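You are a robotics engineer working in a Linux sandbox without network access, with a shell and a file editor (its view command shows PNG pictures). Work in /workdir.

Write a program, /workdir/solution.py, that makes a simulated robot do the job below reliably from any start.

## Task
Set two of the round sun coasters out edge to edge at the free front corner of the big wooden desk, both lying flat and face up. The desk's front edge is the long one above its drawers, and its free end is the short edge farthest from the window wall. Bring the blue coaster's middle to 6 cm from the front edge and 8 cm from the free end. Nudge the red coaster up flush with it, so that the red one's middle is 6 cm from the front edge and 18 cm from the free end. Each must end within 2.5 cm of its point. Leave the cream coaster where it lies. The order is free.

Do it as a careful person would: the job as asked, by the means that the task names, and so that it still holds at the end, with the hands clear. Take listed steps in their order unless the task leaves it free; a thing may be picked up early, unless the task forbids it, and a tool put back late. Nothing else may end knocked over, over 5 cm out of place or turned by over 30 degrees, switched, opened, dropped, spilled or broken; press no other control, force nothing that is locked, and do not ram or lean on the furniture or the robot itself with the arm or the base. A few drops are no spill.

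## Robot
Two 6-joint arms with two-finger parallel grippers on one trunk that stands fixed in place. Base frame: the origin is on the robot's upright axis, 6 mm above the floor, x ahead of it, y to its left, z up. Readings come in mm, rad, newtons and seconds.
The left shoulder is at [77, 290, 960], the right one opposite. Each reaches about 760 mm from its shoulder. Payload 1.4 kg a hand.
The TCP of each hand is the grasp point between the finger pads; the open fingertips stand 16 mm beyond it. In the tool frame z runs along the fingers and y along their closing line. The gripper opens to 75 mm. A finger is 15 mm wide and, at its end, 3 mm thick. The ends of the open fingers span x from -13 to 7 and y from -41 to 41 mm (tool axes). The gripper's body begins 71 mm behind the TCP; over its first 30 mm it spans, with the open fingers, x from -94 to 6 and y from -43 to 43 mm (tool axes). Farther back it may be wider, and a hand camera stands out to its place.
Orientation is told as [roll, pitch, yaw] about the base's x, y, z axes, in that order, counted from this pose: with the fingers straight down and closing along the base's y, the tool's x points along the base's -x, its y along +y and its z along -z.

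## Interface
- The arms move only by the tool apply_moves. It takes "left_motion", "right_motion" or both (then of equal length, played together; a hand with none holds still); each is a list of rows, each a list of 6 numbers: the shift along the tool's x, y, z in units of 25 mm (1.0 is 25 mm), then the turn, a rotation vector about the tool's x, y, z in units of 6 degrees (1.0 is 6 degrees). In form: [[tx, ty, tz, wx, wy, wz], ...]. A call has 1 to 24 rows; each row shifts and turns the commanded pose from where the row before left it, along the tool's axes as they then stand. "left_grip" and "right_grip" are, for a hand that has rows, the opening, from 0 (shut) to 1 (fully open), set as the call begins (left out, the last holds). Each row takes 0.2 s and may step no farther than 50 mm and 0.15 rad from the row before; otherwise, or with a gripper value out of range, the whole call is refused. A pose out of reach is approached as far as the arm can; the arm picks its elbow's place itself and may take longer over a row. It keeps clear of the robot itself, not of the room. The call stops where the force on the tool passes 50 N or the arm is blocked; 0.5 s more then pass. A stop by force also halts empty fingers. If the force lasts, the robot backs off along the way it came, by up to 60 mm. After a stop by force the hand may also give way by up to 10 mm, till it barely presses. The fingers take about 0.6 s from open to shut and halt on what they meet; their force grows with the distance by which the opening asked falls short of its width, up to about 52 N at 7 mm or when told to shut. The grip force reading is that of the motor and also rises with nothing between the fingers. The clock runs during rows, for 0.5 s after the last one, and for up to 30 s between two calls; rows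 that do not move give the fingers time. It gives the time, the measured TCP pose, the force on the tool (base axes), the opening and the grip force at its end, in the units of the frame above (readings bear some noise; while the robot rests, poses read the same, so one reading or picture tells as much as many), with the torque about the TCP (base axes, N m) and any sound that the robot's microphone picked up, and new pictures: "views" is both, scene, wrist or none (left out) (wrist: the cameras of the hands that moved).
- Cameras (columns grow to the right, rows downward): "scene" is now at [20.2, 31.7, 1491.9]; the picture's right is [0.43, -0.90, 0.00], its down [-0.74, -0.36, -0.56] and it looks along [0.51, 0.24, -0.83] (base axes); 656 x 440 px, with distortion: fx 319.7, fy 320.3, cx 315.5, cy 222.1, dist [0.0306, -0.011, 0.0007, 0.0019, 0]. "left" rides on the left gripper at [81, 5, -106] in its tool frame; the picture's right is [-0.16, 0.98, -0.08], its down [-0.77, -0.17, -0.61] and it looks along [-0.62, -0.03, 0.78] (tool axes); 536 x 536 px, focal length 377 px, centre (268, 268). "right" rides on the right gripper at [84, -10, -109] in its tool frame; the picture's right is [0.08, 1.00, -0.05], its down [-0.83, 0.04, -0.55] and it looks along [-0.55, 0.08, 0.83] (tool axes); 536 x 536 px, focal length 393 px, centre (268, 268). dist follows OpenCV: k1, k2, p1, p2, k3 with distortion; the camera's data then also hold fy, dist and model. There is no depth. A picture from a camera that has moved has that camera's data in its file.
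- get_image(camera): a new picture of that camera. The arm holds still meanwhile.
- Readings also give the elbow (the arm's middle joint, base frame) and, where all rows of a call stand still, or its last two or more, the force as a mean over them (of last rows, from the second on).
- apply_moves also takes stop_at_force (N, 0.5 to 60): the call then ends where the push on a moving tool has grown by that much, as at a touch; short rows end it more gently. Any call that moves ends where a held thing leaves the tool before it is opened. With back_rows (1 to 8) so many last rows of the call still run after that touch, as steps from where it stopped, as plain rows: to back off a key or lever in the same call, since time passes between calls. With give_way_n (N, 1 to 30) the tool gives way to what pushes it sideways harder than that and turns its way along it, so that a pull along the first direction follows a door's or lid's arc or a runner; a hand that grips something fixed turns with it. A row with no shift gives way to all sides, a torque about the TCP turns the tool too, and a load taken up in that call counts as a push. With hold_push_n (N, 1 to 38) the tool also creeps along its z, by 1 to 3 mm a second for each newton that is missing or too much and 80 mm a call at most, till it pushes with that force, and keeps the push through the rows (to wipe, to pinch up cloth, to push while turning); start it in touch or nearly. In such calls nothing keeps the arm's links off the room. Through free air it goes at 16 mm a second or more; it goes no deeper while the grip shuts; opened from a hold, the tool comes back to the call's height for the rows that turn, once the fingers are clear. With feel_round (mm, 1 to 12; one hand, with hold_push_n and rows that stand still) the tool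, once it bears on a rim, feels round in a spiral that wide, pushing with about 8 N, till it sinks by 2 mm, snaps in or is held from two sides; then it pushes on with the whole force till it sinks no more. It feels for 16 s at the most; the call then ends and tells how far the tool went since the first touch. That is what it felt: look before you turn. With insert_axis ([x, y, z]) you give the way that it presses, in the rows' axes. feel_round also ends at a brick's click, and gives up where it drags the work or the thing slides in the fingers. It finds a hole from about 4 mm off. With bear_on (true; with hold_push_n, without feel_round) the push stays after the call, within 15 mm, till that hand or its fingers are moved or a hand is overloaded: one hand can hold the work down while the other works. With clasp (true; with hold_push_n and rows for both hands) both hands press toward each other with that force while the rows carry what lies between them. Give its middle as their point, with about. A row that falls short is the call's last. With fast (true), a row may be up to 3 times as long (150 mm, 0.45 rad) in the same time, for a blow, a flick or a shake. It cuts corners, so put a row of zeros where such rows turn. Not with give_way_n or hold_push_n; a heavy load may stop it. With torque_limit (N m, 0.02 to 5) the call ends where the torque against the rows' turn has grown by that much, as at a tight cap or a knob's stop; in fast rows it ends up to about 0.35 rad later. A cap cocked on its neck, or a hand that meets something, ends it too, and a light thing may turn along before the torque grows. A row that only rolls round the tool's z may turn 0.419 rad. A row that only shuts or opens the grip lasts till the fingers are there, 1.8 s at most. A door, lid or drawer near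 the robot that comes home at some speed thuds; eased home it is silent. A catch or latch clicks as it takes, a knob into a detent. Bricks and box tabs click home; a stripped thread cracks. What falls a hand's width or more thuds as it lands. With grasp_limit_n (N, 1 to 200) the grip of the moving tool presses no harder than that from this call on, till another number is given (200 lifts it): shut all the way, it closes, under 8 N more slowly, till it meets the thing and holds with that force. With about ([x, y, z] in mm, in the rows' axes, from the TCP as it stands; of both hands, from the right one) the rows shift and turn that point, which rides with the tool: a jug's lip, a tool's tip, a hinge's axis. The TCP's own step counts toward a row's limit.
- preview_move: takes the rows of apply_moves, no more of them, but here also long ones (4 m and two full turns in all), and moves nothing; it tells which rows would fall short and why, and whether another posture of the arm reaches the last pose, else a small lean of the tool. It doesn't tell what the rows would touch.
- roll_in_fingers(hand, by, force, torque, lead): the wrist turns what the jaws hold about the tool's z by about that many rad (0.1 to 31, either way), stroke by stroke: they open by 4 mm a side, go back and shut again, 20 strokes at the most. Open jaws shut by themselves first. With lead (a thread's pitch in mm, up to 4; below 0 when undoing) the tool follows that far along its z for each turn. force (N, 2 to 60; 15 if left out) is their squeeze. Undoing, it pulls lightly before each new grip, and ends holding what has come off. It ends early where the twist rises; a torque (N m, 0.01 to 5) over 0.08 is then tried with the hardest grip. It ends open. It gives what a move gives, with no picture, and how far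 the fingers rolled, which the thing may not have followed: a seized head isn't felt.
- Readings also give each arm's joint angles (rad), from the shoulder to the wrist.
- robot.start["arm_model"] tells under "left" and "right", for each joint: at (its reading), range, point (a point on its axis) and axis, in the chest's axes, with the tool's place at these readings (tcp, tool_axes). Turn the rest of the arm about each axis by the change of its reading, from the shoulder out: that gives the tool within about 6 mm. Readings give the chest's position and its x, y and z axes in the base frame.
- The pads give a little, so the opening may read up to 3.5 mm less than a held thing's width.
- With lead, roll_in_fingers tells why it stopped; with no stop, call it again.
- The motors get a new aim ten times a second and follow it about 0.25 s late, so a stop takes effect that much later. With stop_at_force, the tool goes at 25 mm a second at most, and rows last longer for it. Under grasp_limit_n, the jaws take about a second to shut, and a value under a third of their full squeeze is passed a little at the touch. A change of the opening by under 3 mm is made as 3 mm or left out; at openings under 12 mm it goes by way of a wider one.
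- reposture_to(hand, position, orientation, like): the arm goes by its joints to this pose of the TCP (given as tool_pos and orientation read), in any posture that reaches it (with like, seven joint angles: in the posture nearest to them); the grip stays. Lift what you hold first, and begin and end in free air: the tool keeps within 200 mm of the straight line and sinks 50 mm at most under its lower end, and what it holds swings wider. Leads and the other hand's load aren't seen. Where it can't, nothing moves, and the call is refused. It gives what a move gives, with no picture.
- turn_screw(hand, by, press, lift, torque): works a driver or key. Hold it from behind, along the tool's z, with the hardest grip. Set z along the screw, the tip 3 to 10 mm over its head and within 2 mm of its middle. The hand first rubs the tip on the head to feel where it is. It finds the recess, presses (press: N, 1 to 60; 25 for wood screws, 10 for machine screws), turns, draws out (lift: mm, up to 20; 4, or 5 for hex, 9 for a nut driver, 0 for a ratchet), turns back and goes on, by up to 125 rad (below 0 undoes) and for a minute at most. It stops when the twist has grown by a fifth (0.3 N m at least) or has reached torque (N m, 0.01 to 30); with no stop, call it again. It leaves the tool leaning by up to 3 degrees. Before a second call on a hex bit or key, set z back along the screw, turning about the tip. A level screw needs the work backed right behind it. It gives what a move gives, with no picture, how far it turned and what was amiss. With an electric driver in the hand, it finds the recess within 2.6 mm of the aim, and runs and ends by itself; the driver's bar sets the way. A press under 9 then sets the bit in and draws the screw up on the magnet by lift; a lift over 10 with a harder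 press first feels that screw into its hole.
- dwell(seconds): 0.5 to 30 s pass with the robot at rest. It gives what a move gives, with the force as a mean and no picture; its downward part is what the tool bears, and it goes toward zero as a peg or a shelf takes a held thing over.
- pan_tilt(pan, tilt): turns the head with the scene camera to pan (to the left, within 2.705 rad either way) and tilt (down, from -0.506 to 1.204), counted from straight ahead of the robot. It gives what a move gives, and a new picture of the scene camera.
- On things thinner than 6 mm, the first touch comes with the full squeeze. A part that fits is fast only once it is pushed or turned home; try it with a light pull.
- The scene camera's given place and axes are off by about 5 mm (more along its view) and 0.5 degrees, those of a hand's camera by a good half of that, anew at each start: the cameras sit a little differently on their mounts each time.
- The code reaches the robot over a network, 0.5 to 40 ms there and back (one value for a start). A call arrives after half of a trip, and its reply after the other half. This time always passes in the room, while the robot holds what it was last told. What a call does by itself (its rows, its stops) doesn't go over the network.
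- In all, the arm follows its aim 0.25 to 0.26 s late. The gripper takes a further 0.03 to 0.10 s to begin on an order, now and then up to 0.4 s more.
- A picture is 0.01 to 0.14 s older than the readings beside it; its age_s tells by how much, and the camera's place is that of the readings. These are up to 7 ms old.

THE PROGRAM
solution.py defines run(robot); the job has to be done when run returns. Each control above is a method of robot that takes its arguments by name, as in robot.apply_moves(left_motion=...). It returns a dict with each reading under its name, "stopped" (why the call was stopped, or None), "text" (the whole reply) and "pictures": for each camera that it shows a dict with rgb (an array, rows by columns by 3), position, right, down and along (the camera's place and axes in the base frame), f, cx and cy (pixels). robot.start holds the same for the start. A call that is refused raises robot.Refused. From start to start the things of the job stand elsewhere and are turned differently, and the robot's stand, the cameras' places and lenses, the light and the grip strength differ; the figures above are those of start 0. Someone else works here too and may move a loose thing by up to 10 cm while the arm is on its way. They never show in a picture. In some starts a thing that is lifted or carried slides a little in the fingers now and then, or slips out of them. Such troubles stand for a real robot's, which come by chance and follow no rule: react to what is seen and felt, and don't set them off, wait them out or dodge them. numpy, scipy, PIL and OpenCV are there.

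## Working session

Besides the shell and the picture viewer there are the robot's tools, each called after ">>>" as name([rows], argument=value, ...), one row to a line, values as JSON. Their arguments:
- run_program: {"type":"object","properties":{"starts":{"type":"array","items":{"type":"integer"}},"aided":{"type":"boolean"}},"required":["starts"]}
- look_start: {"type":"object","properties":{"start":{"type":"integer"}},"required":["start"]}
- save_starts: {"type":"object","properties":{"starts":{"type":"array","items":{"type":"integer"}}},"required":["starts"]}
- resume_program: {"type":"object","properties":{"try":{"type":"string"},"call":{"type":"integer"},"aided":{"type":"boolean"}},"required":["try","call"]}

Start 0 reads:
clock: 0.0
left_tool_pos: [307.5, 132.5, 1008.4]
left_orientation: [0.001, -0.007, -0.002]
left_contact_force: [0.0, 0.4, 0.2]
left_ft_torque: [0.04, -0.02, 0.03]
left_width: 75.1
left_gripper_force: 0.1
left_joint angles: [0.524, 0.25, 0.0, 1.429, 1.457, 1.576, 0.522]
left_elbow: [133.8, 257.0, 1216.0]
right_tool_pos: [356.2, -168.2, 942.6]
right_orientation: [0.008, -0.002, 0.001]
right_contact_force: [0.5, -1.1, 0.3]
right_ft_torque: [0.02, 0.01, 0.03]
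right_width: 75.1
right_gripper_force: 0.1
right_joint angles: [0.367, 0.358, 0.0, 1.548, 1.23, 1.564, 0.365]
right_elbow: [165.0, -259.9, 1206.9]
chest position: [-0.0, -0.0, 960.0]
chest axes: [[1.0, 0.0, 0.0], [0.0, 1.0, 0.0], [0.0, 0.0, 1.0]]
head pan, tilt: [0.447, 0.972]
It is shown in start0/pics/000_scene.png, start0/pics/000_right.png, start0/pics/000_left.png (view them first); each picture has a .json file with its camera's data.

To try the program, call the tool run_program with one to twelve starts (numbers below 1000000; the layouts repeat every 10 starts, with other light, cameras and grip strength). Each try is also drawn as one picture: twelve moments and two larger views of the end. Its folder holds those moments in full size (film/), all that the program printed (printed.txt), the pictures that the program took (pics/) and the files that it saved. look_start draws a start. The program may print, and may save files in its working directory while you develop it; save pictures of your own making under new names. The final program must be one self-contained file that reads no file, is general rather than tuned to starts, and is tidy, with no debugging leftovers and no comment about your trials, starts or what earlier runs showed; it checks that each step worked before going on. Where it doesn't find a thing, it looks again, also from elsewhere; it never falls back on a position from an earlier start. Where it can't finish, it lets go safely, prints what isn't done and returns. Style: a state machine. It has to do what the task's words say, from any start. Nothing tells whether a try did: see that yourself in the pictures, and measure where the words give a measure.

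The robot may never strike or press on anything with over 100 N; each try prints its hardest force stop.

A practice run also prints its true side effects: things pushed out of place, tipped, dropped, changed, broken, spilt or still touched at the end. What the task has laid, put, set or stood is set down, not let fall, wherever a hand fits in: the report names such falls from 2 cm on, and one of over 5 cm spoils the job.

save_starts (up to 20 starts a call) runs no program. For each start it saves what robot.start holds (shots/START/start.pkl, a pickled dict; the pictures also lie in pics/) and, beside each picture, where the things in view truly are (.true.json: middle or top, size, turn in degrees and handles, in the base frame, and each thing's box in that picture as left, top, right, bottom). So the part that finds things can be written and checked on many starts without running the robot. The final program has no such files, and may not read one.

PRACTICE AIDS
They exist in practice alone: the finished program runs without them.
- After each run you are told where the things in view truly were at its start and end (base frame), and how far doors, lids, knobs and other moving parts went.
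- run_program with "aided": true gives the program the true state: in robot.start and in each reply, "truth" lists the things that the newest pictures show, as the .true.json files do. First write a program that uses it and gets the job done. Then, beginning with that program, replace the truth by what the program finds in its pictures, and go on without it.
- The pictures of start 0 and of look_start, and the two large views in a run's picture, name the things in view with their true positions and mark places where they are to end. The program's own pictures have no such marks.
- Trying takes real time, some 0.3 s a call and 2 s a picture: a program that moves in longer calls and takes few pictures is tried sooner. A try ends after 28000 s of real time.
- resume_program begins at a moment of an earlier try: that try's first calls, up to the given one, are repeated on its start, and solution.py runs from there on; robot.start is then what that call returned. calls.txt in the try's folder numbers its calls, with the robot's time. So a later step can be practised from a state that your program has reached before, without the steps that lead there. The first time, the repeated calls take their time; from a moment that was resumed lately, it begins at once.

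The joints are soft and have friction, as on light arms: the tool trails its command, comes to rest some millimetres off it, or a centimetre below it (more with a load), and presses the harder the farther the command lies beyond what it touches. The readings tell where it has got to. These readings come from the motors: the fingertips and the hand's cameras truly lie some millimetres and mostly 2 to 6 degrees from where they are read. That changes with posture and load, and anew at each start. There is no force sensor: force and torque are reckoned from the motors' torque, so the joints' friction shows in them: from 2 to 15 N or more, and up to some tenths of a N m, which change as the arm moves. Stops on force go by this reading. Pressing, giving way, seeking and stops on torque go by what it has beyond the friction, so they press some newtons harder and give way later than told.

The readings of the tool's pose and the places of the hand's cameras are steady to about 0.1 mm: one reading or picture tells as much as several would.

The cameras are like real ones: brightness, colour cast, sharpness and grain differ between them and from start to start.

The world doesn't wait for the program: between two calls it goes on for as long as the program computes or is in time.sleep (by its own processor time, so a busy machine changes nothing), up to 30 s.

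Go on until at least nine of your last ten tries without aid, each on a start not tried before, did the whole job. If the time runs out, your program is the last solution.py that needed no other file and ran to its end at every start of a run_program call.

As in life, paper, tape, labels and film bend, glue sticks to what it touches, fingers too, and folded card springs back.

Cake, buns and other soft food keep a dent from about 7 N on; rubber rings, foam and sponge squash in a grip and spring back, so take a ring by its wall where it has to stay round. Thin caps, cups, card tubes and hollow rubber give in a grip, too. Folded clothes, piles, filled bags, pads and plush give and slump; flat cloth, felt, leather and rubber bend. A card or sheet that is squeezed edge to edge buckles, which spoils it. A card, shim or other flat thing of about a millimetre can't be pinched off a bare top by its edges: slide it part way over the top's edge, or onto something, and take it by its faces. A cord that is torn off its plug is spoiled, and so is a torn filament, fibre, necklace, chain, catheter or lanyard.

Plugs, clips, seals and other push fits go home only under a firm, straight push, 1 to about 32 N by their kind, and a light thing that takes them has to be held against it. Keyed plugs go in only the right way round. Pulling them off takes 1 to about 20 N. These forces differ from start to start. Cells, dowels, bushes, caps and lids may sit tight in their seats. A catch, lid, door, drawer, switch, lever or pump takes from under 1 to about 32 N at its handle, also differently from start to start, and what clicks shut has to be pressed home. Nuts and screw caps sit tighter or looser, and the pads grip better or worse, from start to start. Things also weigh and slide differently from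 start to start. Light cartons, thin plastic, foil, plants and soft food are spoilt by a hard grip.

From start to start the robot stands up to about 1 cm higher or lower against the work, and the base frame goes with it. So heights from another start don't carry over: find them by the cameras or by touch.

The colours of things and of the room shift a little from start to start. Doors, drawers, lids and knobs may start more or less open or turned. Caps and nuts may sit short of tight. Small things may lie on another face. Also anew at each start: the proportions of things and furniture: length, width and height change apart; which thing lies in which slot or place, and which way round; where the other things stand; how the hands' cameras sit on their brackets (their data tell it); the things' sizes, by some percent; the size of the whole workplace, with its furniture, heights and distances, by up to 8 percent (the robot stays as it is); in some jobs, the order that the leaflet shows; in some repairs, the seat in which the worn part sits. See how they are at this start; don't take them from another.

```bash
cd /workdir; ls -laR . | head -50; cat start0/pics/*.json; nproc; python3 -c "import cv2, scipy; print(cv2.__version__, scipy.__version__)"
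```

```text
.:
total 16
drwxr-xr-x  4 agent agent 4096 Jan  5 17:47 .
drwxr-xr-x 22 root  root  4096 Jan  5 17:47 ..
drwxr-xr-x  2 agent agent 4096 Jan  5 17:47 pics
drwxr-xr-x  3 agent agent 4096 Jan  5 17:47 start0

./pics:
total 8
drwxr-xr-x 2 agent agent 4096 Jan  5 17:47 .
drwxr-xr-x 4 agent agent 4096 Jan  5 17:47 ..

./start0:
total 12
drwxr-xr-x 3 agent agent 4096 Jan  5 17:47 .
drwxr-xr-x 4 agent agent 4096 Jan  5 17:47 ..
drwxr-xr-x 2 agent agent 4096 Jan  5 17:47 pics

./start0/pics:
total 1416
drwxr-xr-x 2 agent agent   4096 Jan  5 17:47 .
drwxr-xr-x 3 agent agent   4096 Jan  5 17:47 ..
-rw-r--r-- 1 agent agent    193 Jan  1  1970 000_left.json
-rw-r--r-- 1 agent agent 485442 Jan  1  1970 000_left.png
-rw-r--r-- 1 agent agent    197 Jan  1  1970 000_right.json
-rw-r--r-- 1 agent agent 443848 Jan  1  1970 000_right.png
-rw-r--r-- 1 agent agent    270 Jan  1  1970 000_scene.json
-rw-r--r-- 1 agent agent 494181 Jan  1  1970 000_scene.png
{"position": [225.9, 136.6, 1113.7], "right": [0.16, 0.9835, 0.0848], "down": [0.765, -0.1778, 0.619], "along": [0.6239, -0.0341, -0.7809], "f": 377.1, "cx": 268.0, "cy": 268.0, "age_s": 0.131}{"position": [272.3, -179.9, 1051.2], "right": [-0.0796, 0.9954, 0.0544], "down": [0.8336, 0.0366, 0.5511], "along": [0.5466, 0.0892, -0.8327], "f": 392.7, "cx": 268.0, "cy": 268.0, "age_s": 0.121}{"position": [20.2, 31.7, 1491.9], "right": [0.4318, -0.902, 0.0], "down": [-0.7449, -0.3566, -0.5639], "along": [0.5086, 0.2435, -0.8258], "f": 319.7, "cx": 315.5, "cy": 222.1, "fy": 320.3, "dist": [0.0306, -0.011, 0.0007, 0.0019, 0], "model": "radial", "age_s": 0.125}2
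4.12.0 1.16.1
```

View /workdir/start0/pics/000_scene.png

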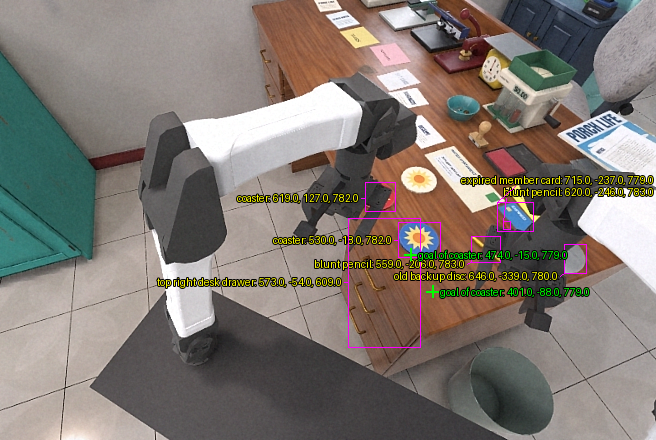

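View /workdir/start0/pics/000_left.png

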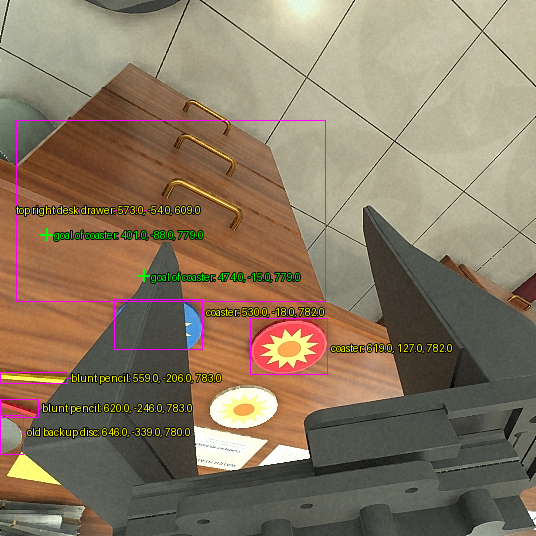

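View /workdir/start0/pics/000_right.png

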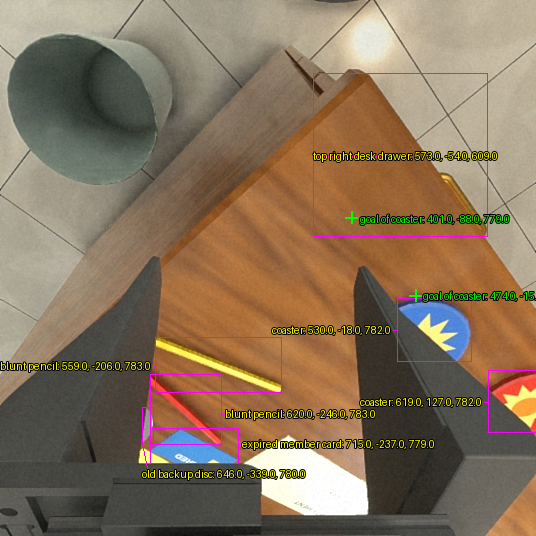

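>>> save_starts(starts=[0,1,2,3,4,5,6,7,8,9,10,11,12,13,14,15,16,17,18,19])

```text
shots/0: start.pkl, pics/000_scene.true.json, pics/000_right.true.json, pics/000_left.true.json
shots/1: start.pkl, pics/000_scene.true.json, pics/000_right.true.json, pics/000_left.true.json
shots/2: start.pkl, pics/000_scene.true.json, pics/000_right.true.json, pics/000_left.true.json
shots/3: start.pkl, pics/000_scene.true.json, pics/000_right.true.json, pics/000_left.true.json
shots/4: start.pkl, pics/000_scene.true.json, pics/000_right.true.json, pics/000_left.true.json
shots/5: start.pkl, pics/000_scene.true.json, pics/000_right.true.json, pics/000_left.true.json
shots/6: start.pkl, pics/000_scene.true.json, pics/000_right.true.json, pics/000_left.true.json
shots/7: start.pkl, pics/000_scene.true.json, pics/000_right.true.json, pics/000_left.true.json
shots/8: start.pkl, pics/000_scene.true.json, pics/000_right.true.json, pics/000_left.true.json
shots/9: start.pkl, pics/000_scene.true.json, pics/000_right.true.json, pics/000_left.true.json
shots/10: start.pkl, pics/000_scene.true.json, pics/000_right.true.json, pics/000_left.true.json
shots/11: start.pkl, pics/000_scene.true.json, pics/000_right.true.json, pics/000_left.true.json
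shots/12: start.pkl, pics/000_scene.true.json, pics/000_right.true.json, pics/000_left.true.json
shots/13: start.pkl, pics/000_scene.true.json, pics/000_right.true.json, pics/000_left.true.json
shots/14: start.pkl, pics/000_scene.true.json, pics/000_right.true.json, pics/000_left.true.json
shots/15: start.pkl, pics/000_scene.true.json, pics/000_right.true.json, pics/000_left.true.json
shots/16: start.pkl, pics/000_scene.true.json, pics/000_right.true.json, pics/000_left.true.json
shots/17: start.pkl, pics/000_scene.true.json, pics/000_right.true.json, pics/000_left.true.json
shots/18: start.pkl, pics/000_scene.true.json, pics/000_right.true.json, pics/000_left.true.json
shots/19: start.pkl, pics/000_scene.true.json, pics/000_right.true.json, pics/000_left.true.json
```

```bash
cd /workdir; ls -R shots/0; cat shots/0/pics/*.true.json; python3 -c "
import pickle,pprint
s=pickle.load(open('shots/0/start.pkl','rb'))
for k,v in s.items():
    if k=='pictures':
        for c,p in v.items(): print(c,{a:(b if a!='rgb' else b.shape) for a,b in p.items()})
    else: print(k,':',v)
"
```

```text
shots/0:
pics
start.pkl

shots/0/pics:
000_left.json
000_left.png
000_left.true.json
000_right.json
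000_right.png
000_right.true.json
000_scene.json
000_scene.png
000_scene.true.json
{"time_s": 0.0, "things": [{"name": "coaster", "centre": [530.0, -18.0, 782.0], "size": [103.0, 103.0, 7.0], "yaw": -34.0, "tilt": 0, "foot_top_z": [779.0, 786.0], "box": [114, 299, 202, 349]}, {"name": "desk top", "top": [1195.0, 211.0, 779.0], "size": [1651.0, 805.0], "yaw": -135.0}, {"name": "coaster", "centre": [619.0, 127.0, 782.0], "size": [103.0, 103.0, 7.0], "yaw": 118.0, "tilt": 0, "foot_top_z": [779.0, 786.0], "box": [250, 318, 327, 374]}, {"name": "blunt pencil", "centre": [559.0, -206.0, 783.0], "size": [184.0, 7.0, 8.0], "yaw": -119.0, "tilt": 0, "foot_top_z": [779.0, 787.0], "box": [0, 372, 67, 383]}, {"name": "blunt pencil", "centre": [620.0, -246.0, 783.0], "size": [184.0, 7.0, 8.0], "yaw": -148.0, "tilt": 0, "foot_top_z": [779.0, 787.0], "box": [0, 399, 38, 417]}, {"name": "old backup disc", "centre": [646.0, -339.0, 780.0], "size": [124.0, 124.0, 1.0], "yaw": -135.0, "tilt": 0, "foot_top_z": [779.0, 780.0], "box": [0, 415, 23, 454]}, {"name": "expired member card", "centre": [715.0, -237.0, 779.0], "size": [88.0, 56.0, 1.0], "yaw": -134.0, "tilt": 0, "foot_top_z": [779.0, 780.0]}, {"name": "top right desk drawer", "centre": [573.0, -54.0, 609.0], "handles": [[446.0, 71.0, 642.0]], "moves": "slides", "axis": [-0.71, 0.71, 0.0], "now": 0.0, "shut_open": [0.0, 307.0], "box": [16, 120, 325, 301]}]}{"time_s": 0.0, "things": [{"name": "coaster", "centre": [530.0, -18.0, 782.0], "size": [103.0, 103.0, 7.0], "yaw": -34.0, "tilt": 0, "foot_top_z": [779.0, 786.0], "box": [397, 298, 471, 361]}, {"name": "desk top", "top": [1195.0, 211.0, 779.0], "size": [1651.0, 805.0], "yaw": -135.0}, {"name": "coaster", "centre": [619.0, 127.0, 782.0], "size": [103.0, 103.0, 7.0], "yaw": 118.0, "tilt":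 0, "foot_top_z": [779.0, 786.0], "box": [488, 370, 536, 432]}, {"name": "blunt pencil", "centre": [559.0, -206.0, 783.0], "size": [184.0, 7.0, 8.0], "yaw": -119.0, "tilt": 0, "foot_top_z": [779.0, 787.0], "box": [155, 337, 281, 392]}, {"name": "blunt pencil", "centre": [620.0, -246.0, 783.0], "size": [184.0, 7.0, 8.0], "yaw": -148.0, "tilt": 0, "foot_top_z": [779.0, 787.0], "box": [150, 374, 221, 444]}, {"name": "old backup disc", "centre": [646.0, -339.0, 780.0], "size": [124.0, 124.0, 1.0], "yaw": -135.0, "tilt": 0, "foot_top_z": [779.0, 780.0], "box": [142, 407, 153, 443]}, {"name": "expired member card", "centre": [715.0, -237.0, 779.0], "size": [88.0, 56.0, 1.0], "yaw": -134.0, "tilt": 0, "foot_top_z": [779.0, 780.0], "box": [150, 428, 238, 463]}, {"name": "top right desk drawer", "centre": [573.0, -54.0, 609.0], "handles": [[446.0, 71.0, 642.0]], "moves": "slides", "axis": [-0.71, 0.71, 0.0], "now": 0.0, "shut_open": [0.0, 307.0], "box": [313, 73, 487, 236]}]}{"time_s": 0.0, "things": [{"name": "coaster", "centre": [530.0, -18.0, 782.0], "size": [103.0, 103.0, 7.0], "yaw": -34.0, "tilt": 0, "foot_top_z": [779.0, 786.0], "box": [398, 222, 440, 257]}, {"name": "desk top", "top": [1195.0, 211.0, 779.0], "size": [1651.0, 805.0], "yaw": -135.0}, {"name": "coaster", "centre": [619.0, 127.0, 782.0], "size": [103.0, 103.0, 7.0], "yaw": 118.0, "tilt": 0, "foot_top_z": [779.0, 786.0], "box": [365, 182, 395, 211]}, {"name": "blunt pencil", "centre": [559.0, -206.0, 783.0], "size": [184.0, 7.0, 8.0], "yaw": -119.0, "tilt": 0, "foot_top_z": [779.0, 787.0], "box": [471, 236, 500, 262]}, {"name": "blunt pencil", "centre": [620.0, -246.0, 783.0], "size": [184.0, 7.0, 8.0], "yaw": -148.0, "tilt": 0, "foot_top_z": [779.0, 787.0], "box": [503, 221, 510, 229]}, {"name": "old backup disc",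 "centre": [646.0, -339.0, 780.0], "size": [124.0, 124.0, 1.0], "yaw": -135.0, "tilt": 0, "foot_top_z": [779.0, 780.0], "box": [564, 244, 586, 273]}, {"name": "expired member card", "centre": [715.0, -237.0, 779.0], "size": [88.0, 56.0, 1.0], "yaw": -134.0, "tilt": 0, "foot_top_z": [779.0, 780.0], "box": [497, 202, 533, 231]}, {"name": "top right desk drawer", "centre": [573.0, -54.0, 609.0], "handles": [[446.0, 71.0, 642.0]], "moves": "slides", "axis": [-0.71, 0.71, 0.0], "now": 0.0, "shut_open": [0.0, 307.0], "box": [348, 218, 420, 347]}]}stopped : None
text : clock: 0.0
left_tool_pos: [307.5, 132.5, 1008.4]
left_orientation: [0.001, -0.007, -0.002]
left_contact_force: [0.0, 0.4, 0.2]
left_ft_torque: [0.04, -0.02, 0.03]
left_width: 75.1
left_gripper_force: 0.1
left_joint angles: [0.524, 0.25, 0.0, 1.429, 1.457, 1.576, 0.522]
left_elbow: [133.8, 257.0, 1216.0]
right_tool_pos: [356.2, -168.2, 942.6]
right_orientation: [0.008, -0.002, 0.001]
right_contact_force: [0.5, -1.1, 0.3]
right_ft_torque: [0.02, 0.01, 0.03]
right_width: 75.1
right_gripper_force: 0.1
right_joint angles: [0.367, 0.358, 0.0, 1.548, 1.23, 1.564, 0.365]
right_elbow: [165.0, -259.9, 1206.9]
chest position: [-0.0, -0.0, 960.0]
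chest axes: [[1.0, 0.0, 0.0], [0.0, 1.0, 0.0], [0.0, 0.0, 1.0]]
head pan, tilt: [0.447, 0.972]
clock : 0.0
left_tool_pos : [307.5, 132.5, 1008.4]
left_orientation : [0.001, -0.007, -0.002]
left_contact_force : [0.0, 0.4, 0.2]
left_ft_torque : [0.04, -0.02, 0.03]
left_width : 75.1
left_gripper_force : 0.1
left_joint angles : [0.524, 0.25, 0.0, 1.429, 1.457, 1.576, 0.522]
left_elbow : [133.8, 257.0, 1216.0]
right_tool_pos : [356.2, -168.2, 942.6]
right_orientation : [0.008, -0.002, 0.001]
right_contact_force : [0.5, -1.1, 0.3]
right_ft_torque : [0.02, 0.01, 0.03]
right_width : 75.1
right_gripper_force : 0.1
right_joint angles : [0.367, 0.358, 0.0, 1.548, 1.23, 1.564, 0.365]
right_elbow : [165.0, -259.9, 1206.9]
chest position : [-0.0, -0.0, 960.0]
chest axes : [[1.0, 0.0, 0.0], [0.0, 1.0, 0.0], [0.0, 0.0, 1.0]]
head pan, tilt : [0.447, 0.972]
scene {'position': array([  20.2,   31.7, 1491.9]), 'right': array([ 0.4318, -0.902 ,  0.    ]), 'down': array([-0.7449, -0.3566, -0.5639]), 'along': array([ 0.5086,  0.2435, -0.8258]), 'f': 319.7, 'cx': 315.5, 'cy': 222.1, 'fy': 320.3, 'dist': array([ 0.0306, -0.011 ,  0.0007,  0.0019,  0.    ]), 'model': 'radial', 'age_s': 0.125, 'rgb': (440, 656, 3)}
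right {'position': array([ 272.3, -179.9, 1051.2]), 'right': array([-0.0796,  0.9954,  0.0544]), 'down': array([0.8336, 0.0366, 0.5511]), 'along': array([ 0.5466,  0.0892, -0.8327]), 'f': 392.7, 'cx': 268.0, 'cy': 268.0, 'age_s': 0.121, 'rgb': (536, 536, 3)}
left {'position': array([ 225.9,  136.6, 1113.7]), 'right': array([0.16  , 0.9835, 0.0848]), 'down': array([ 0.765 , -0.1778,  0.619 ]), 'along': array([ 0.6239, -0.0341, -0.7809]), 'f': 377.1, 'cx': 268.0, 'cy': 268.0, 'age_s': 0.131, 'rgb': (536, 536, 3)}
arm_model : {'left': {'at': [0.52447, 0.24906, 0.0, 1.42995, 1.4577, 1.57586, 0.52273], 'range': [[-2.58309, 3.01942], [-1.53589, 2.05949], [0.0, 0.0], [0.03491, 3.05433], [-1.53589, 1.53589], [0.03491, 3.10669], [-2.05949, 2.05949]], 'point': [[60.0, 300.0, -40.9], [77.3, 290.0, 0.0], [77.3, 290.0, 0.0], [133.6, 257.4, 255.8], [350.1, 132.2, 289.0], [384.6, 112.2, 215.2], [350.6, 132.1, 179.7]], 'axis': [[0.0, 0.0, -1.0], [0.5007, 0.8656, 0.0], [0.0, 0.0, 0.0], [0.5007, 0.8656, 0.0], [0.5007, 0.8656, 0.0], [0.8656, -0.5007, 0.0047], [-0.0066, -0.002, 1.0]], 'slides': [False, False, False, False, False, False, False], 'tcp': [307.5, 132.4, 48.4], 'tool_axes': [[-1.0, 0.0018, -0.0066], [0.0018, 1.0, 0.002], [0.0066, 0.002, -1.0]]}, 'right': {'at': [0.36617, 0.35832, 0.0, 1.54811, 1.23011, 1.56312, 0.3639], 'range': [[-2.58309, 3.01942], [-1.53589, 2.05949], [0.0, 0.0], [0.03491, 3.05433], [-1.53589, 1.53589], [0.03491, 3.10669], [-2.05949, 2.05949]], 'point': [[60.0, -300.0, -40.9], [78.7, -292.8, 0.0], [78.7, -292.8, 0.0], [165.1, -259.7, 247.2], [399.6, -169.8, 223.2], [436.8, -155.5, 149.4], [400.0, -169.3, 113.9]], 'axis': [[0.0, 0.0, 1.0], [-0.358, 0.9337, 0.0], [0.0, 0.0, 0.0], [-0.358, 0.9337, 0.0], [-0.358, 0.9337, 0.0], [-0.9337, -0.358, -0.005], [0.0019,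 0.009, -1.0]], 'slides': [False, False, False, False, False, False, False], 'tcp': [356.2, -168.2, -17.2], 'tool_axes': [[-1.0, -0.0022, -0.0019], [-0.0022, 1.0, 0.009], [0.0019, 0.009, -1.0]]}}
```

```bash
cd /workdir; mkdir -p dev; cat > dev/mont.py <<'E'
import pickle,numpy as np,cv2,sys
def mont(ims,cols):
    h=max(i.shape[0] for i in ims);w=max(i.shape[1] for i in ims)
    rows=(len(ims)+cols-1)//cols
    M=np.zeros((rows*h,cols*w,3),np.uint8)
    for k,i in enumerate(ims): M[k//cols*h:k//cols*h+i.shape[0],k%cols*w:k%cols*w+i.shape[1]]=i
    return M
if __name__=='__main__':
  for g in range(4):
    ims=[]
    for s in range(g*6,min(20,g*6+6)):
        st=pickle.load(open(f'shots/{s}/start.pkl','rb'))
        im=st['pictures']['scene']['rgb'][:,:,::-1].copy()
        cv2.putText(im,str(s),(5,25),0,1,(0,0,255),2)
        ims.append(im)
    cv2.imwrite(f'dev/m{g}.png',mont(ims,2))
E
python3 dev/mont.py
```

```text
(no output)
```

View /workdir/dev/m0.png

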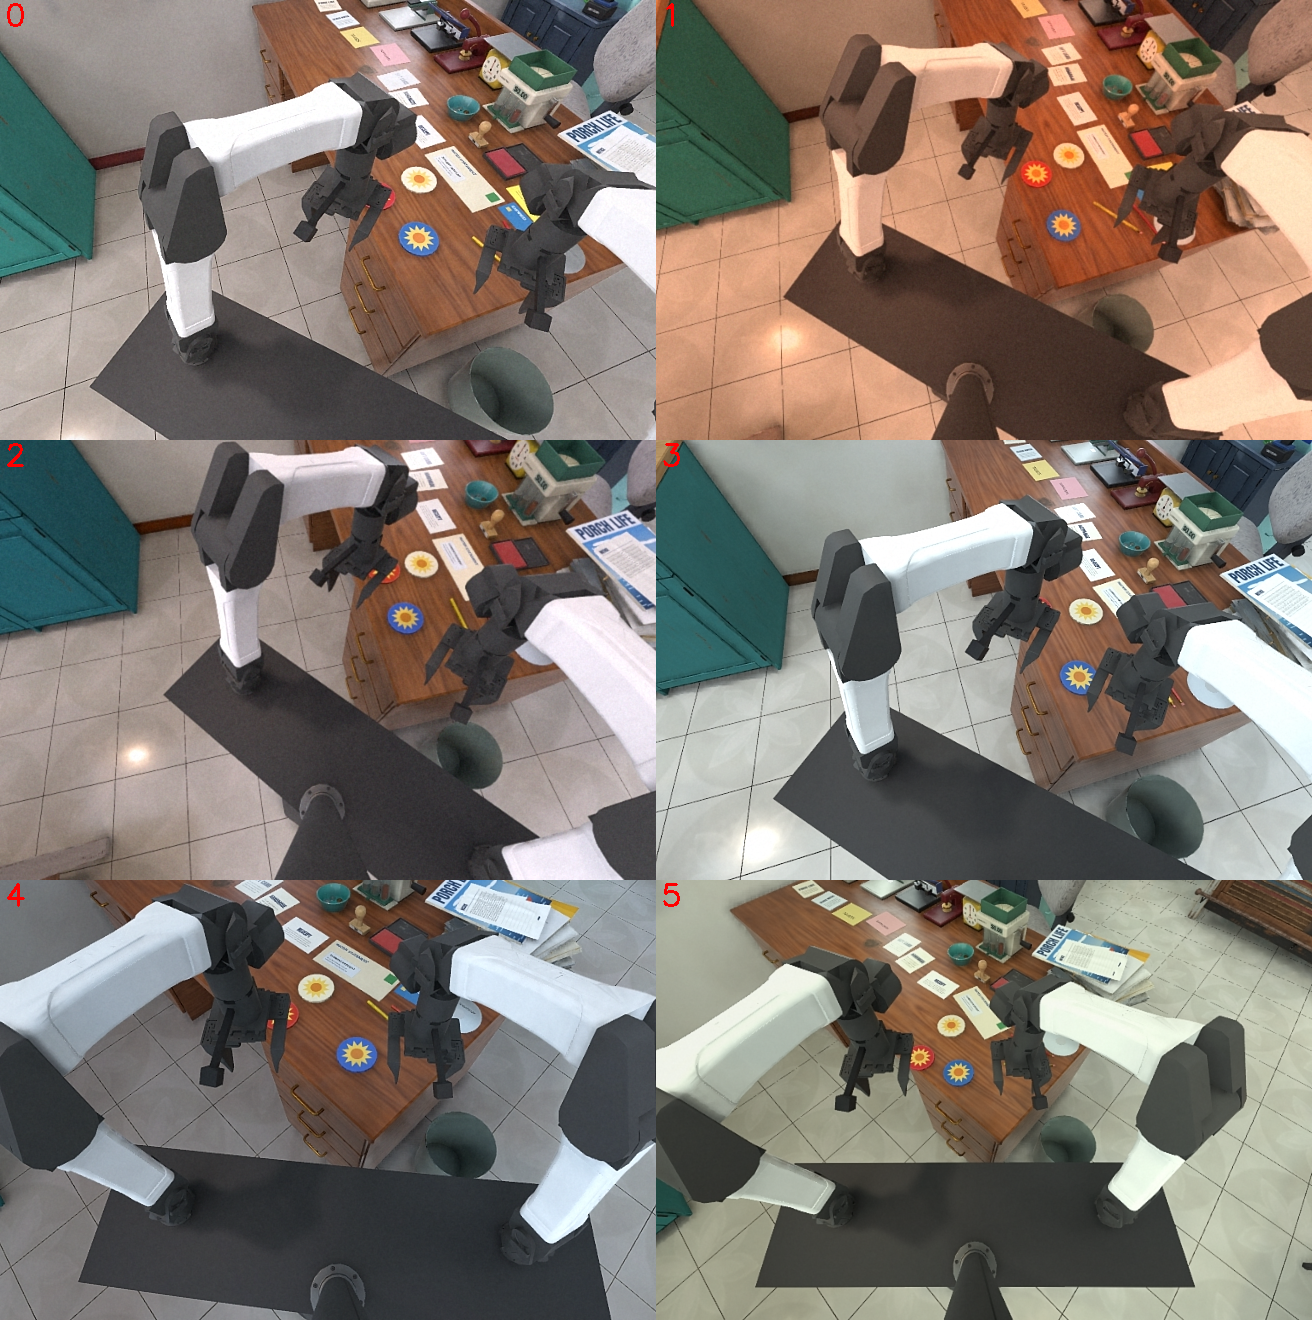

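View /workdir/dev/m1.png

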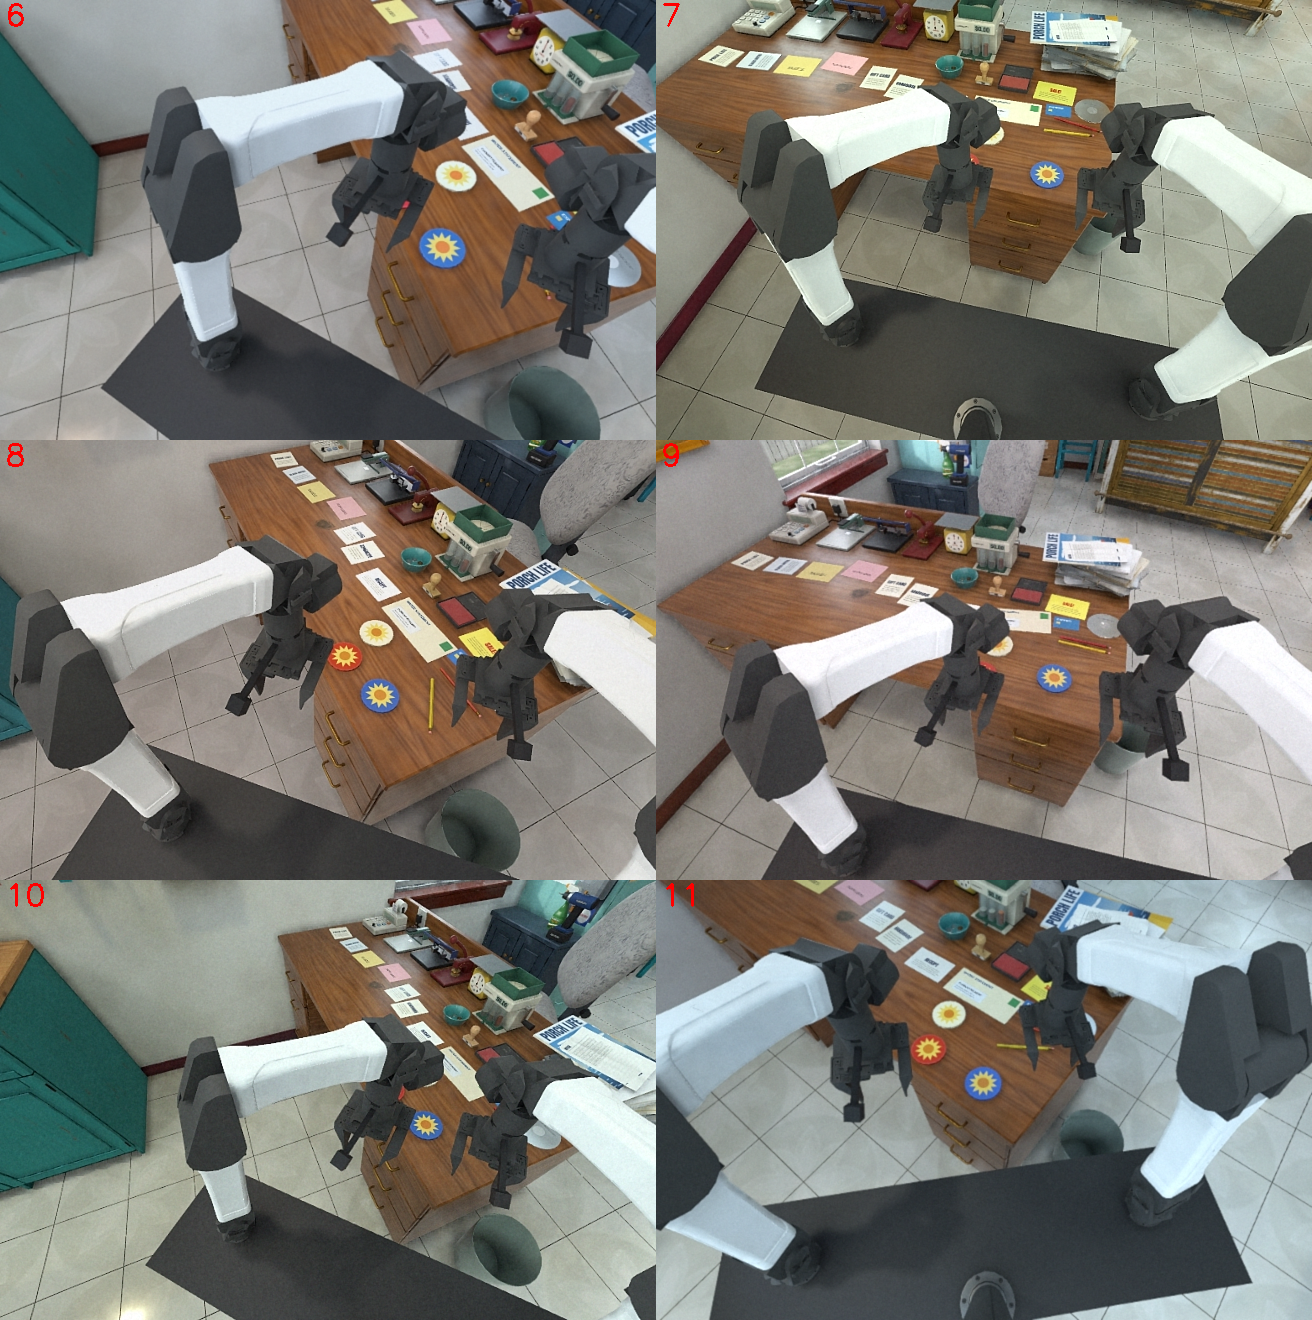

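```bash
cd /workdir; cat > dev/tab.py <<'E'
import pickle,numpy as np,json,glob,sys
np.set_printoptions(precision=0,suppress=True,linewidth=200)
for s in map(int,sys.argv[1:]):
    st=pickle.load(open(f'shots/{s}/start.pkl','rb'))
    T={}
    for f in glob.glob(f'shots/{s}/pics/*.true.json'):
        for t in json.load(open(f))['things']:
            T[(t['name'],tuple(t.get('centre',t.get('top'))))]=t
    d=[t for t in T.values() if t['name']=='desk top'][0]
    y=np.radians(d['yaw']);ex=np.array([np.cos(y),np.sin(y)]);ey=np.array([-np.sin(y),np.cos(y)])
    C=np.array(d['top'][:2])+ex*d['size'][0]/2-ey*d['size'][1]/2
    p=st['pictures']['scene']
    print(s,'corner',C,'z',d['top'][2],'yaw',d['yaw'],d['size'],'cam',p['position'],p['f'],st['head pan, tilt'],'L',st['left_tool_pos'],'R',st['right_tool_pos'])
    o=''
    for t in T.values():
        if t['name'] in('coaster','blunt pencil'):
            r=np.array(t['centre'][:2])-C
            o+=f"   {t['name'][:7]} {np.array(t['centre'][:2])} u={-r@ex:.0f} v={r@ey:.0f} {t['size'][0]:.0f}x{t['size'][2]:.0f}"+(f" yaw {(t['yaw']-d['yaw'])%180:.0f}" if t['name']!='coaster' else f" t{t['tilt']}")
    print(o)
E
python3 dev/tab.py $(seq 0 19)
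```

```text
0 corner [327. -88.] z 779.0 yaw -135.0 [1651.0, 805.0] cam [  20.   32. 1492.] 319.7 [0.447, 0.972] L [307.5, 132.5, 1008.4] R [356.2, -168.2, 942.6]
   coaster [530. -18.] u=193 v=94 103x7 t0   coaster [619. 127.] u=359 v=55 103x7 t0   blunt p [ 559. -206.] u=81 v=248 184x8 yaw 16   blunt p [ 620. -246.] u=96 v=319 184x8 yaw 167
1 corner [270. -96.] z 733.0 yaw -137.0 [1530.0, 746.0] cam [   8.   27. 1479.] 289.4 [0.456, 1.159] L [360.4, 162.1, 920.3] R [355.4, -169.4, 948.1]
   coaster [414. -57.] u=132 v=70 95x7 t0   coaster [538.  74.] u=312 v=58 95x7 t0   blunt p [ 509. -177.] u=119 v=222 170x7 yaw 35   blunt p [ 539. -254.] u=89 v=299 170x7 yaw 11   coaster [647.   8.] u=347 v=181 95x7 t0
2 corner [274.   0.] z 795.0 yaw -131.0 [1655.0, 807.0] cam [   1.   35. 1478.] 278.2 [0.641, 1.178] L [331.8, 213.4, 958.2] R [264.9, -58.9, 959.3]
   coaster [473.  93.] u=201 v=90 101x7 t0   coaster [581. 232.] u=377 v=80 101x7 t0   blunt p [561. -37.] u=160 v=241 184x8 yaw 1   blunt p [ 585. -121.] u=113 v=315 184x8 yaw 174   coaster [669. 151.] u=373 v=199 101x7 t0
3 corner [304. -51.] z 766.0 yaw -137.0 [1600.0, 780.0] cam [  19.   33. 1491.] 311.7 [0.473, 0.983] L [301.0, 141.9, 1002.6] R [322.3, -74.9, 930.5]
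   coaster [474.   6.] u=164 v=74 100x7 t0   coaster [640. 196.] u=414 v=48 100x7 t0   blunt p [ 565. -169.] u=111 v=264 178x7 yaw 179   blunt p [ 580. -185.] u=111 v=286 178x7 yaw 0   coaster [698.  57.] u=362 v=189 100x7 t0
4 corner [271. -36.] z 775.0 yaw -130.0 [1650.0, 804.0] cam [  17.    7. 1482.] 337.6 [0.108, 1.119] L [283.7, 175.0, 999.7] R [315.1, -107.9, 939.4]
   coaster [458.  -1.] u=147 v=121 100x7 t0   coaster [561. 207.] u=372 v=66 100x7 t0   blunt p [ 572. -139.] u=114 v=297 184x8 yaw 0   blunt p [577. -73.] u=168 v=259 184x8 yaw 176   coaster [661. 123.] u=372 v=197 100x7 t0
5 corner [260. -56.] z 784.0 yaw -133.0 [1655.0, 807.0] cam [  20.   -0. 1484.] 257.4 [-0.002, 1.089] L [276.2, 186.9, 1014.5] R [314.6, -108.0, 947.2]
   coaster [464.  49.] u=216 v=78 99x7 t0   coaster [523. 180.] u=352 v=32 99x7 t0   blunt p [ 494. -172.] u=75 v=251 184x8 yaw 41   blunt p [ 578. -190.] u=119 v=324 184x8 yaw 8   coaster [660.  80.] u=373 v=200 99x7 t0
6 corner [306. -61.] z 780.0 yaw -133.0 [1649.0, 804.0] cam [  18.   35. 1491.] 357.7 [0.499, 0.988] L [299.7, 145.7, 1006.3] R [313.5, -111.7, 979.4]
   coaster [483.  37.] u=192 v=63 103x7 t0   coaster [587. 183.] u=370 v=39 103x7 t0   blunt p [ 555. -160.] u=98 v=250 183x8 yaw 157   blunt p [ 601. -209.] u=93 v=317 183x8 yaw 170
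7 corner [ 531. -241.] z 792.0 yaw -93.0 [1661.0, 810.0] cam [  19.   14. 1485.] 283.9 [0.208, 1.075] L [311.3, 117.4, 956.1] R [349.5, -178.3, 956.0]
   coaster [609. -81.] u=164 v=69 102x7 t0   coaster [596. 178.] u=422 v=43 102x7 t0
8 corner [297. -47.] z 750.0 yaw -137.0 [1570.0, 765.0] cam [  26.   24. 1495.] 336.8 [0.321, 0.934] L [283.3, 177.0, 993.0] R [358.7, -164.4, 947.7]
   coaster [484.   7.] u=173 v=88 97x7 t0   coaster [573. 124.] u=318 v=63 97x7 t0   blunt p [ 508. -118.] u=106 v=196 175x7 yaw 142   blunt p [ 567. -177.] u=109 v=279 175x7 yaw 0   coaster [683.  61.] u=356 v=185 97x7 t0
9 corner [ 462. -195.] z 785.0 yaw -96.0 [1669.0, 814.0] cam [  32.   17. 1500.] 302.5 [0.213, 0.86] L [298.3, 150.6, 976.9] R [297.3, -149.4, 1023.7]
   coaster [601. -36.] u=173 v=122 104x7 t0   coaster [565. 183.] u=387 v=63 104x7 t0   coaster [699. 159.] u=377 v=199 104x7 t0
10 corner [327. -88.] z 779.0 yaw -135.0 [1651.0, 805.0] cam [  23.   30. 1494.] 275.3 [0.41, 0.935] L [257.7, 87.9, 1007.7] R [310.0, -119.5, 973.0]
   coaster [530. -18.] u=193 v=94 103x7 t0   coaster [619. 127.] u=359 v=55 103x7 t0   blunt p [ 559. -206.] u=81 v=248 184x8 yaw 16   blunt p [ 620. -246.] u=96 v=319 184x8 yaw 167
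11 corner [270. -96.] z 733.0 yaw -137.0 [1530.0, 746.0] cam [  16.   -9. 1481.] 332.7 [-0.145, 1.127] L [305.1, 137.6, 955.8] R [343.8, -193.3, 916.0]
   coaster [414. -57.] u=132 v=70 95x7 t0   coaster [538.  74.] u=312 v=58 95x7 t0   blunt p [ 509. -177.] u=119 v=222 170x7 yaw 35   blunt p [ 539. -254.] u=89 v=299 170x7 yaw 11   coaster [647.   8.] u=347 v=181 95x7 t0
12 corner [274.   0.] z 795.0 yaw -131.0 [1655.0, 807.0] cam [  12.   14. 1479.] 271.5 [0.229, 1.166] L [306.6, 248.7, 978.3] R [264.5, -61.6, 959.5]
   coaster [473.  93.] u=201 v=90 101x7 t0   coaster [581. 232.] u=377 v=80 101x7 t0   blunt p [561. -37.] u=160 v=241 184x8 yaw 1   blunt p [ 585. -121.] u=113 v=315 184x8 yaw 174   coaster [669. 151.] u=373 v=199 101x7 t0
13 corner [304. -51.] z 766.0 yaw -137.0 [1600.0, 780.0] cam [  19.   23. 1487.] 342.2 [0.339, 1.038] L [299.0, 147.2, 1011.7] R [314.6, -102.0, 930.8]
   coaster [474.   6.] u=164 v=74 100x7 t0   coaster [640. 196.] u=414 v=48 100x7 t0   blunt p [ 565. -169.] u=111 v=264 178x7 yaw 179   blunt p [ 580. -185.] u=111 v=286 178x7 yaw 0   coaster [698.  57.] u=362 v=189 100x7 t0
14 corner [271. -36.] z 775.0 yaw -130.0 [1650.0, 804.0] cam [  25.   13. 1491.] 292.6 [0.187, 0.988] L [301.0, 142.9, 987.3] R [319.6, -94.0, 939.1]
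   coaster [458.  -1.] u=147 v=121 100x7 t0   coaster [561. 207.] u=372 v=66 100x7 t0   blunt p [ 572. -139.] u=114 v=297 184x8 yaw 0   blunt p [577. -73.] u=168 v=259 184x8 yaw 176   coaster [661. 123.] u=372 v=197 100x7 t0
15 corner [260. -56.] z 784.0 yaw -133.0 [1655.0, 807.0] cam [  21.   -5. 1485.] 358.6 [-0.075, 1.063] L [353.7, 173.7, 947.8] R [310.7, -116.7, 946.8]
   coaster [464.  49.] u=216 v=78 99x7 t0   coaster [523. 180.] u=352 v=32 99x7 t0   blunt p [ 494. -172.] u=75 v=251 184x8 yaw 41   blunt p [ 578. -190.] u=119 v=324 184x8 yaw 8   coaster [660.  80.] u=373 v=200 99x7 t0
16 corner [306. -61.] z 780.0 yaw -133.0 [1649.0, 804.0] cam [  28.    4. 1493.] 328.8 [0.051, 0.955] L [283.8, 176.6, 1021.7] R [325.3, -78.9, 943.7]
   coaster [483.  37.] u=192 v=63 103x7 t0   coaster [587. 183.] u=370 v=39 103x7 t0   blunt p [ 555. -160.] u=98 v=250 183x8 yaw 157   blunt p [ 601. -209.] u=93 v=317 183x8 yaw 170   coaster [702.  81.] u=374 v=193 103x7 t0
17 corner [ 531. -241.] z 792.0 yaw -93.0 [1661.0, 810.0] cam [  40.   -5. 1512.] 257.9 [-0.058, 0.724] L [256.4, 89.5, 1004.1] R [367.7, -195.1, 955.6]
   coaster [609. -81.] u=164 v=69 102x7 t0   coaster [596. 178.] u=422 v=43 102x7 t0
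18 corner [297. -47.] z 750.0 yaw -137.0 [1570.0, 765.0] cam [  26.   24. 1495.] 321.4 [0.325, 0.927] L [311.5, 120.5, 1002.8] R [259.7, -85.6, 994.7]
   coaster [484.   7.] u=173 v=88 97x7 t0   coaster [573. 124.] u=318 v=63 97x7 t0   blunt p [ 508. -118.] u=106 v=196 175x7 yaw 142   blunt p [ 567. -177.] u=109 v=279 175x7 yaw 0
19 corner [ 462. -195.] z 785.0 yaw -96.0 [1669.0, 814.0] cam [  20.  -18. 1486.] 290.2 [-0.264, 1.049] L [315.6, 104.7, 949.1] R [303.8, -138.1, 973.0]
   coaster [601. -36.] u=173 v=122 104x7 t0   coaster [565. 183.] u=387 v=63 104x7 t0   coaster [699. 159.] u=377 v=199 104x7 t0
```

>>> look_start(start=7)

```text
clock: 0.0
left_tool_pos: [311.3, 117.4, 956.1]
left_orientation: [-0.009, 0.002, -0.004]
left_contact_force: [-1.1, -0.5, 0.8]
left_ft_torque: [-0.04, 0.0, 0.02]
left_width: 74.9
left_gripper_force: 0.0
left_joint angles: [0.55, 0.286, 0.0, 1.59, 1.26, 1.564, 0.548]
left_elbow: [140.9, 250.0, 1212.9]
right_tool_pos: [349.5, -178.3, 956.0]
right_orientation: [0.002, 0.012, 0.0]
right_contact_force: [-0.7, -0.3, -0.4]
right_ft_torque: [0.0, 0.03, -0.01]
right_width: 74.9
right_gripper_force: 0.0
right_joint angles: [0.347, 0.332, 0.0, 1.536, 1.286, 1.566, 0.347]
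right_elbow: [159.9, -263.8, 1210.1]
chest position: [-0.0, -0.0, 959.9]
chest axes: [[1.0, -0.0001, 0.0], [0.0001, 1.0, 0.0], [0.0, 0.0, 1.0]]
head pan, tilt: [0.208, 1.075]
pictures: runs/002_start7/pics/000_scene.png, runs/002_start7/pics/000_right.png, runs/002_start7/pics/000_left.png
```

View /workdir/runs/002_start7/pics/000_scene.png

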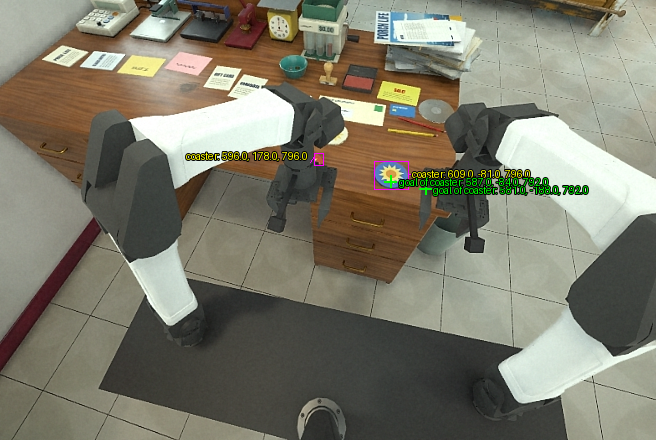

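```bash
cd /workdir; python3 -c "
import cv2,numpy as np
a=cv2.imread('shots/0/pics/000_right.png');b=cv2.imread('shots/0/pics/000_left.png');c=cv2.imread('shots/8/pics/000_scene.png');d=cv2.imread('shots/5/pics/000_right.png')
A=cv2.resize(a[20:220,250:450],(600,600),interpolation=cv2.INTER_CUBIC)
B=cv2.resize(b[270:440,180:350],(600,600),interpolation=cv2.INTER_CUBIC)
C=cv2.resize(c[160:400,280:520],(600,600),interpolation=cv2.INTER_CUBIC)
D=cv2.resize(d,(600,600))
cv2.imwrite('dev/z.png',np.vstack([np.hstack([A,B]),np.hstack([C,D])]))"
```

```text
(no output)
```

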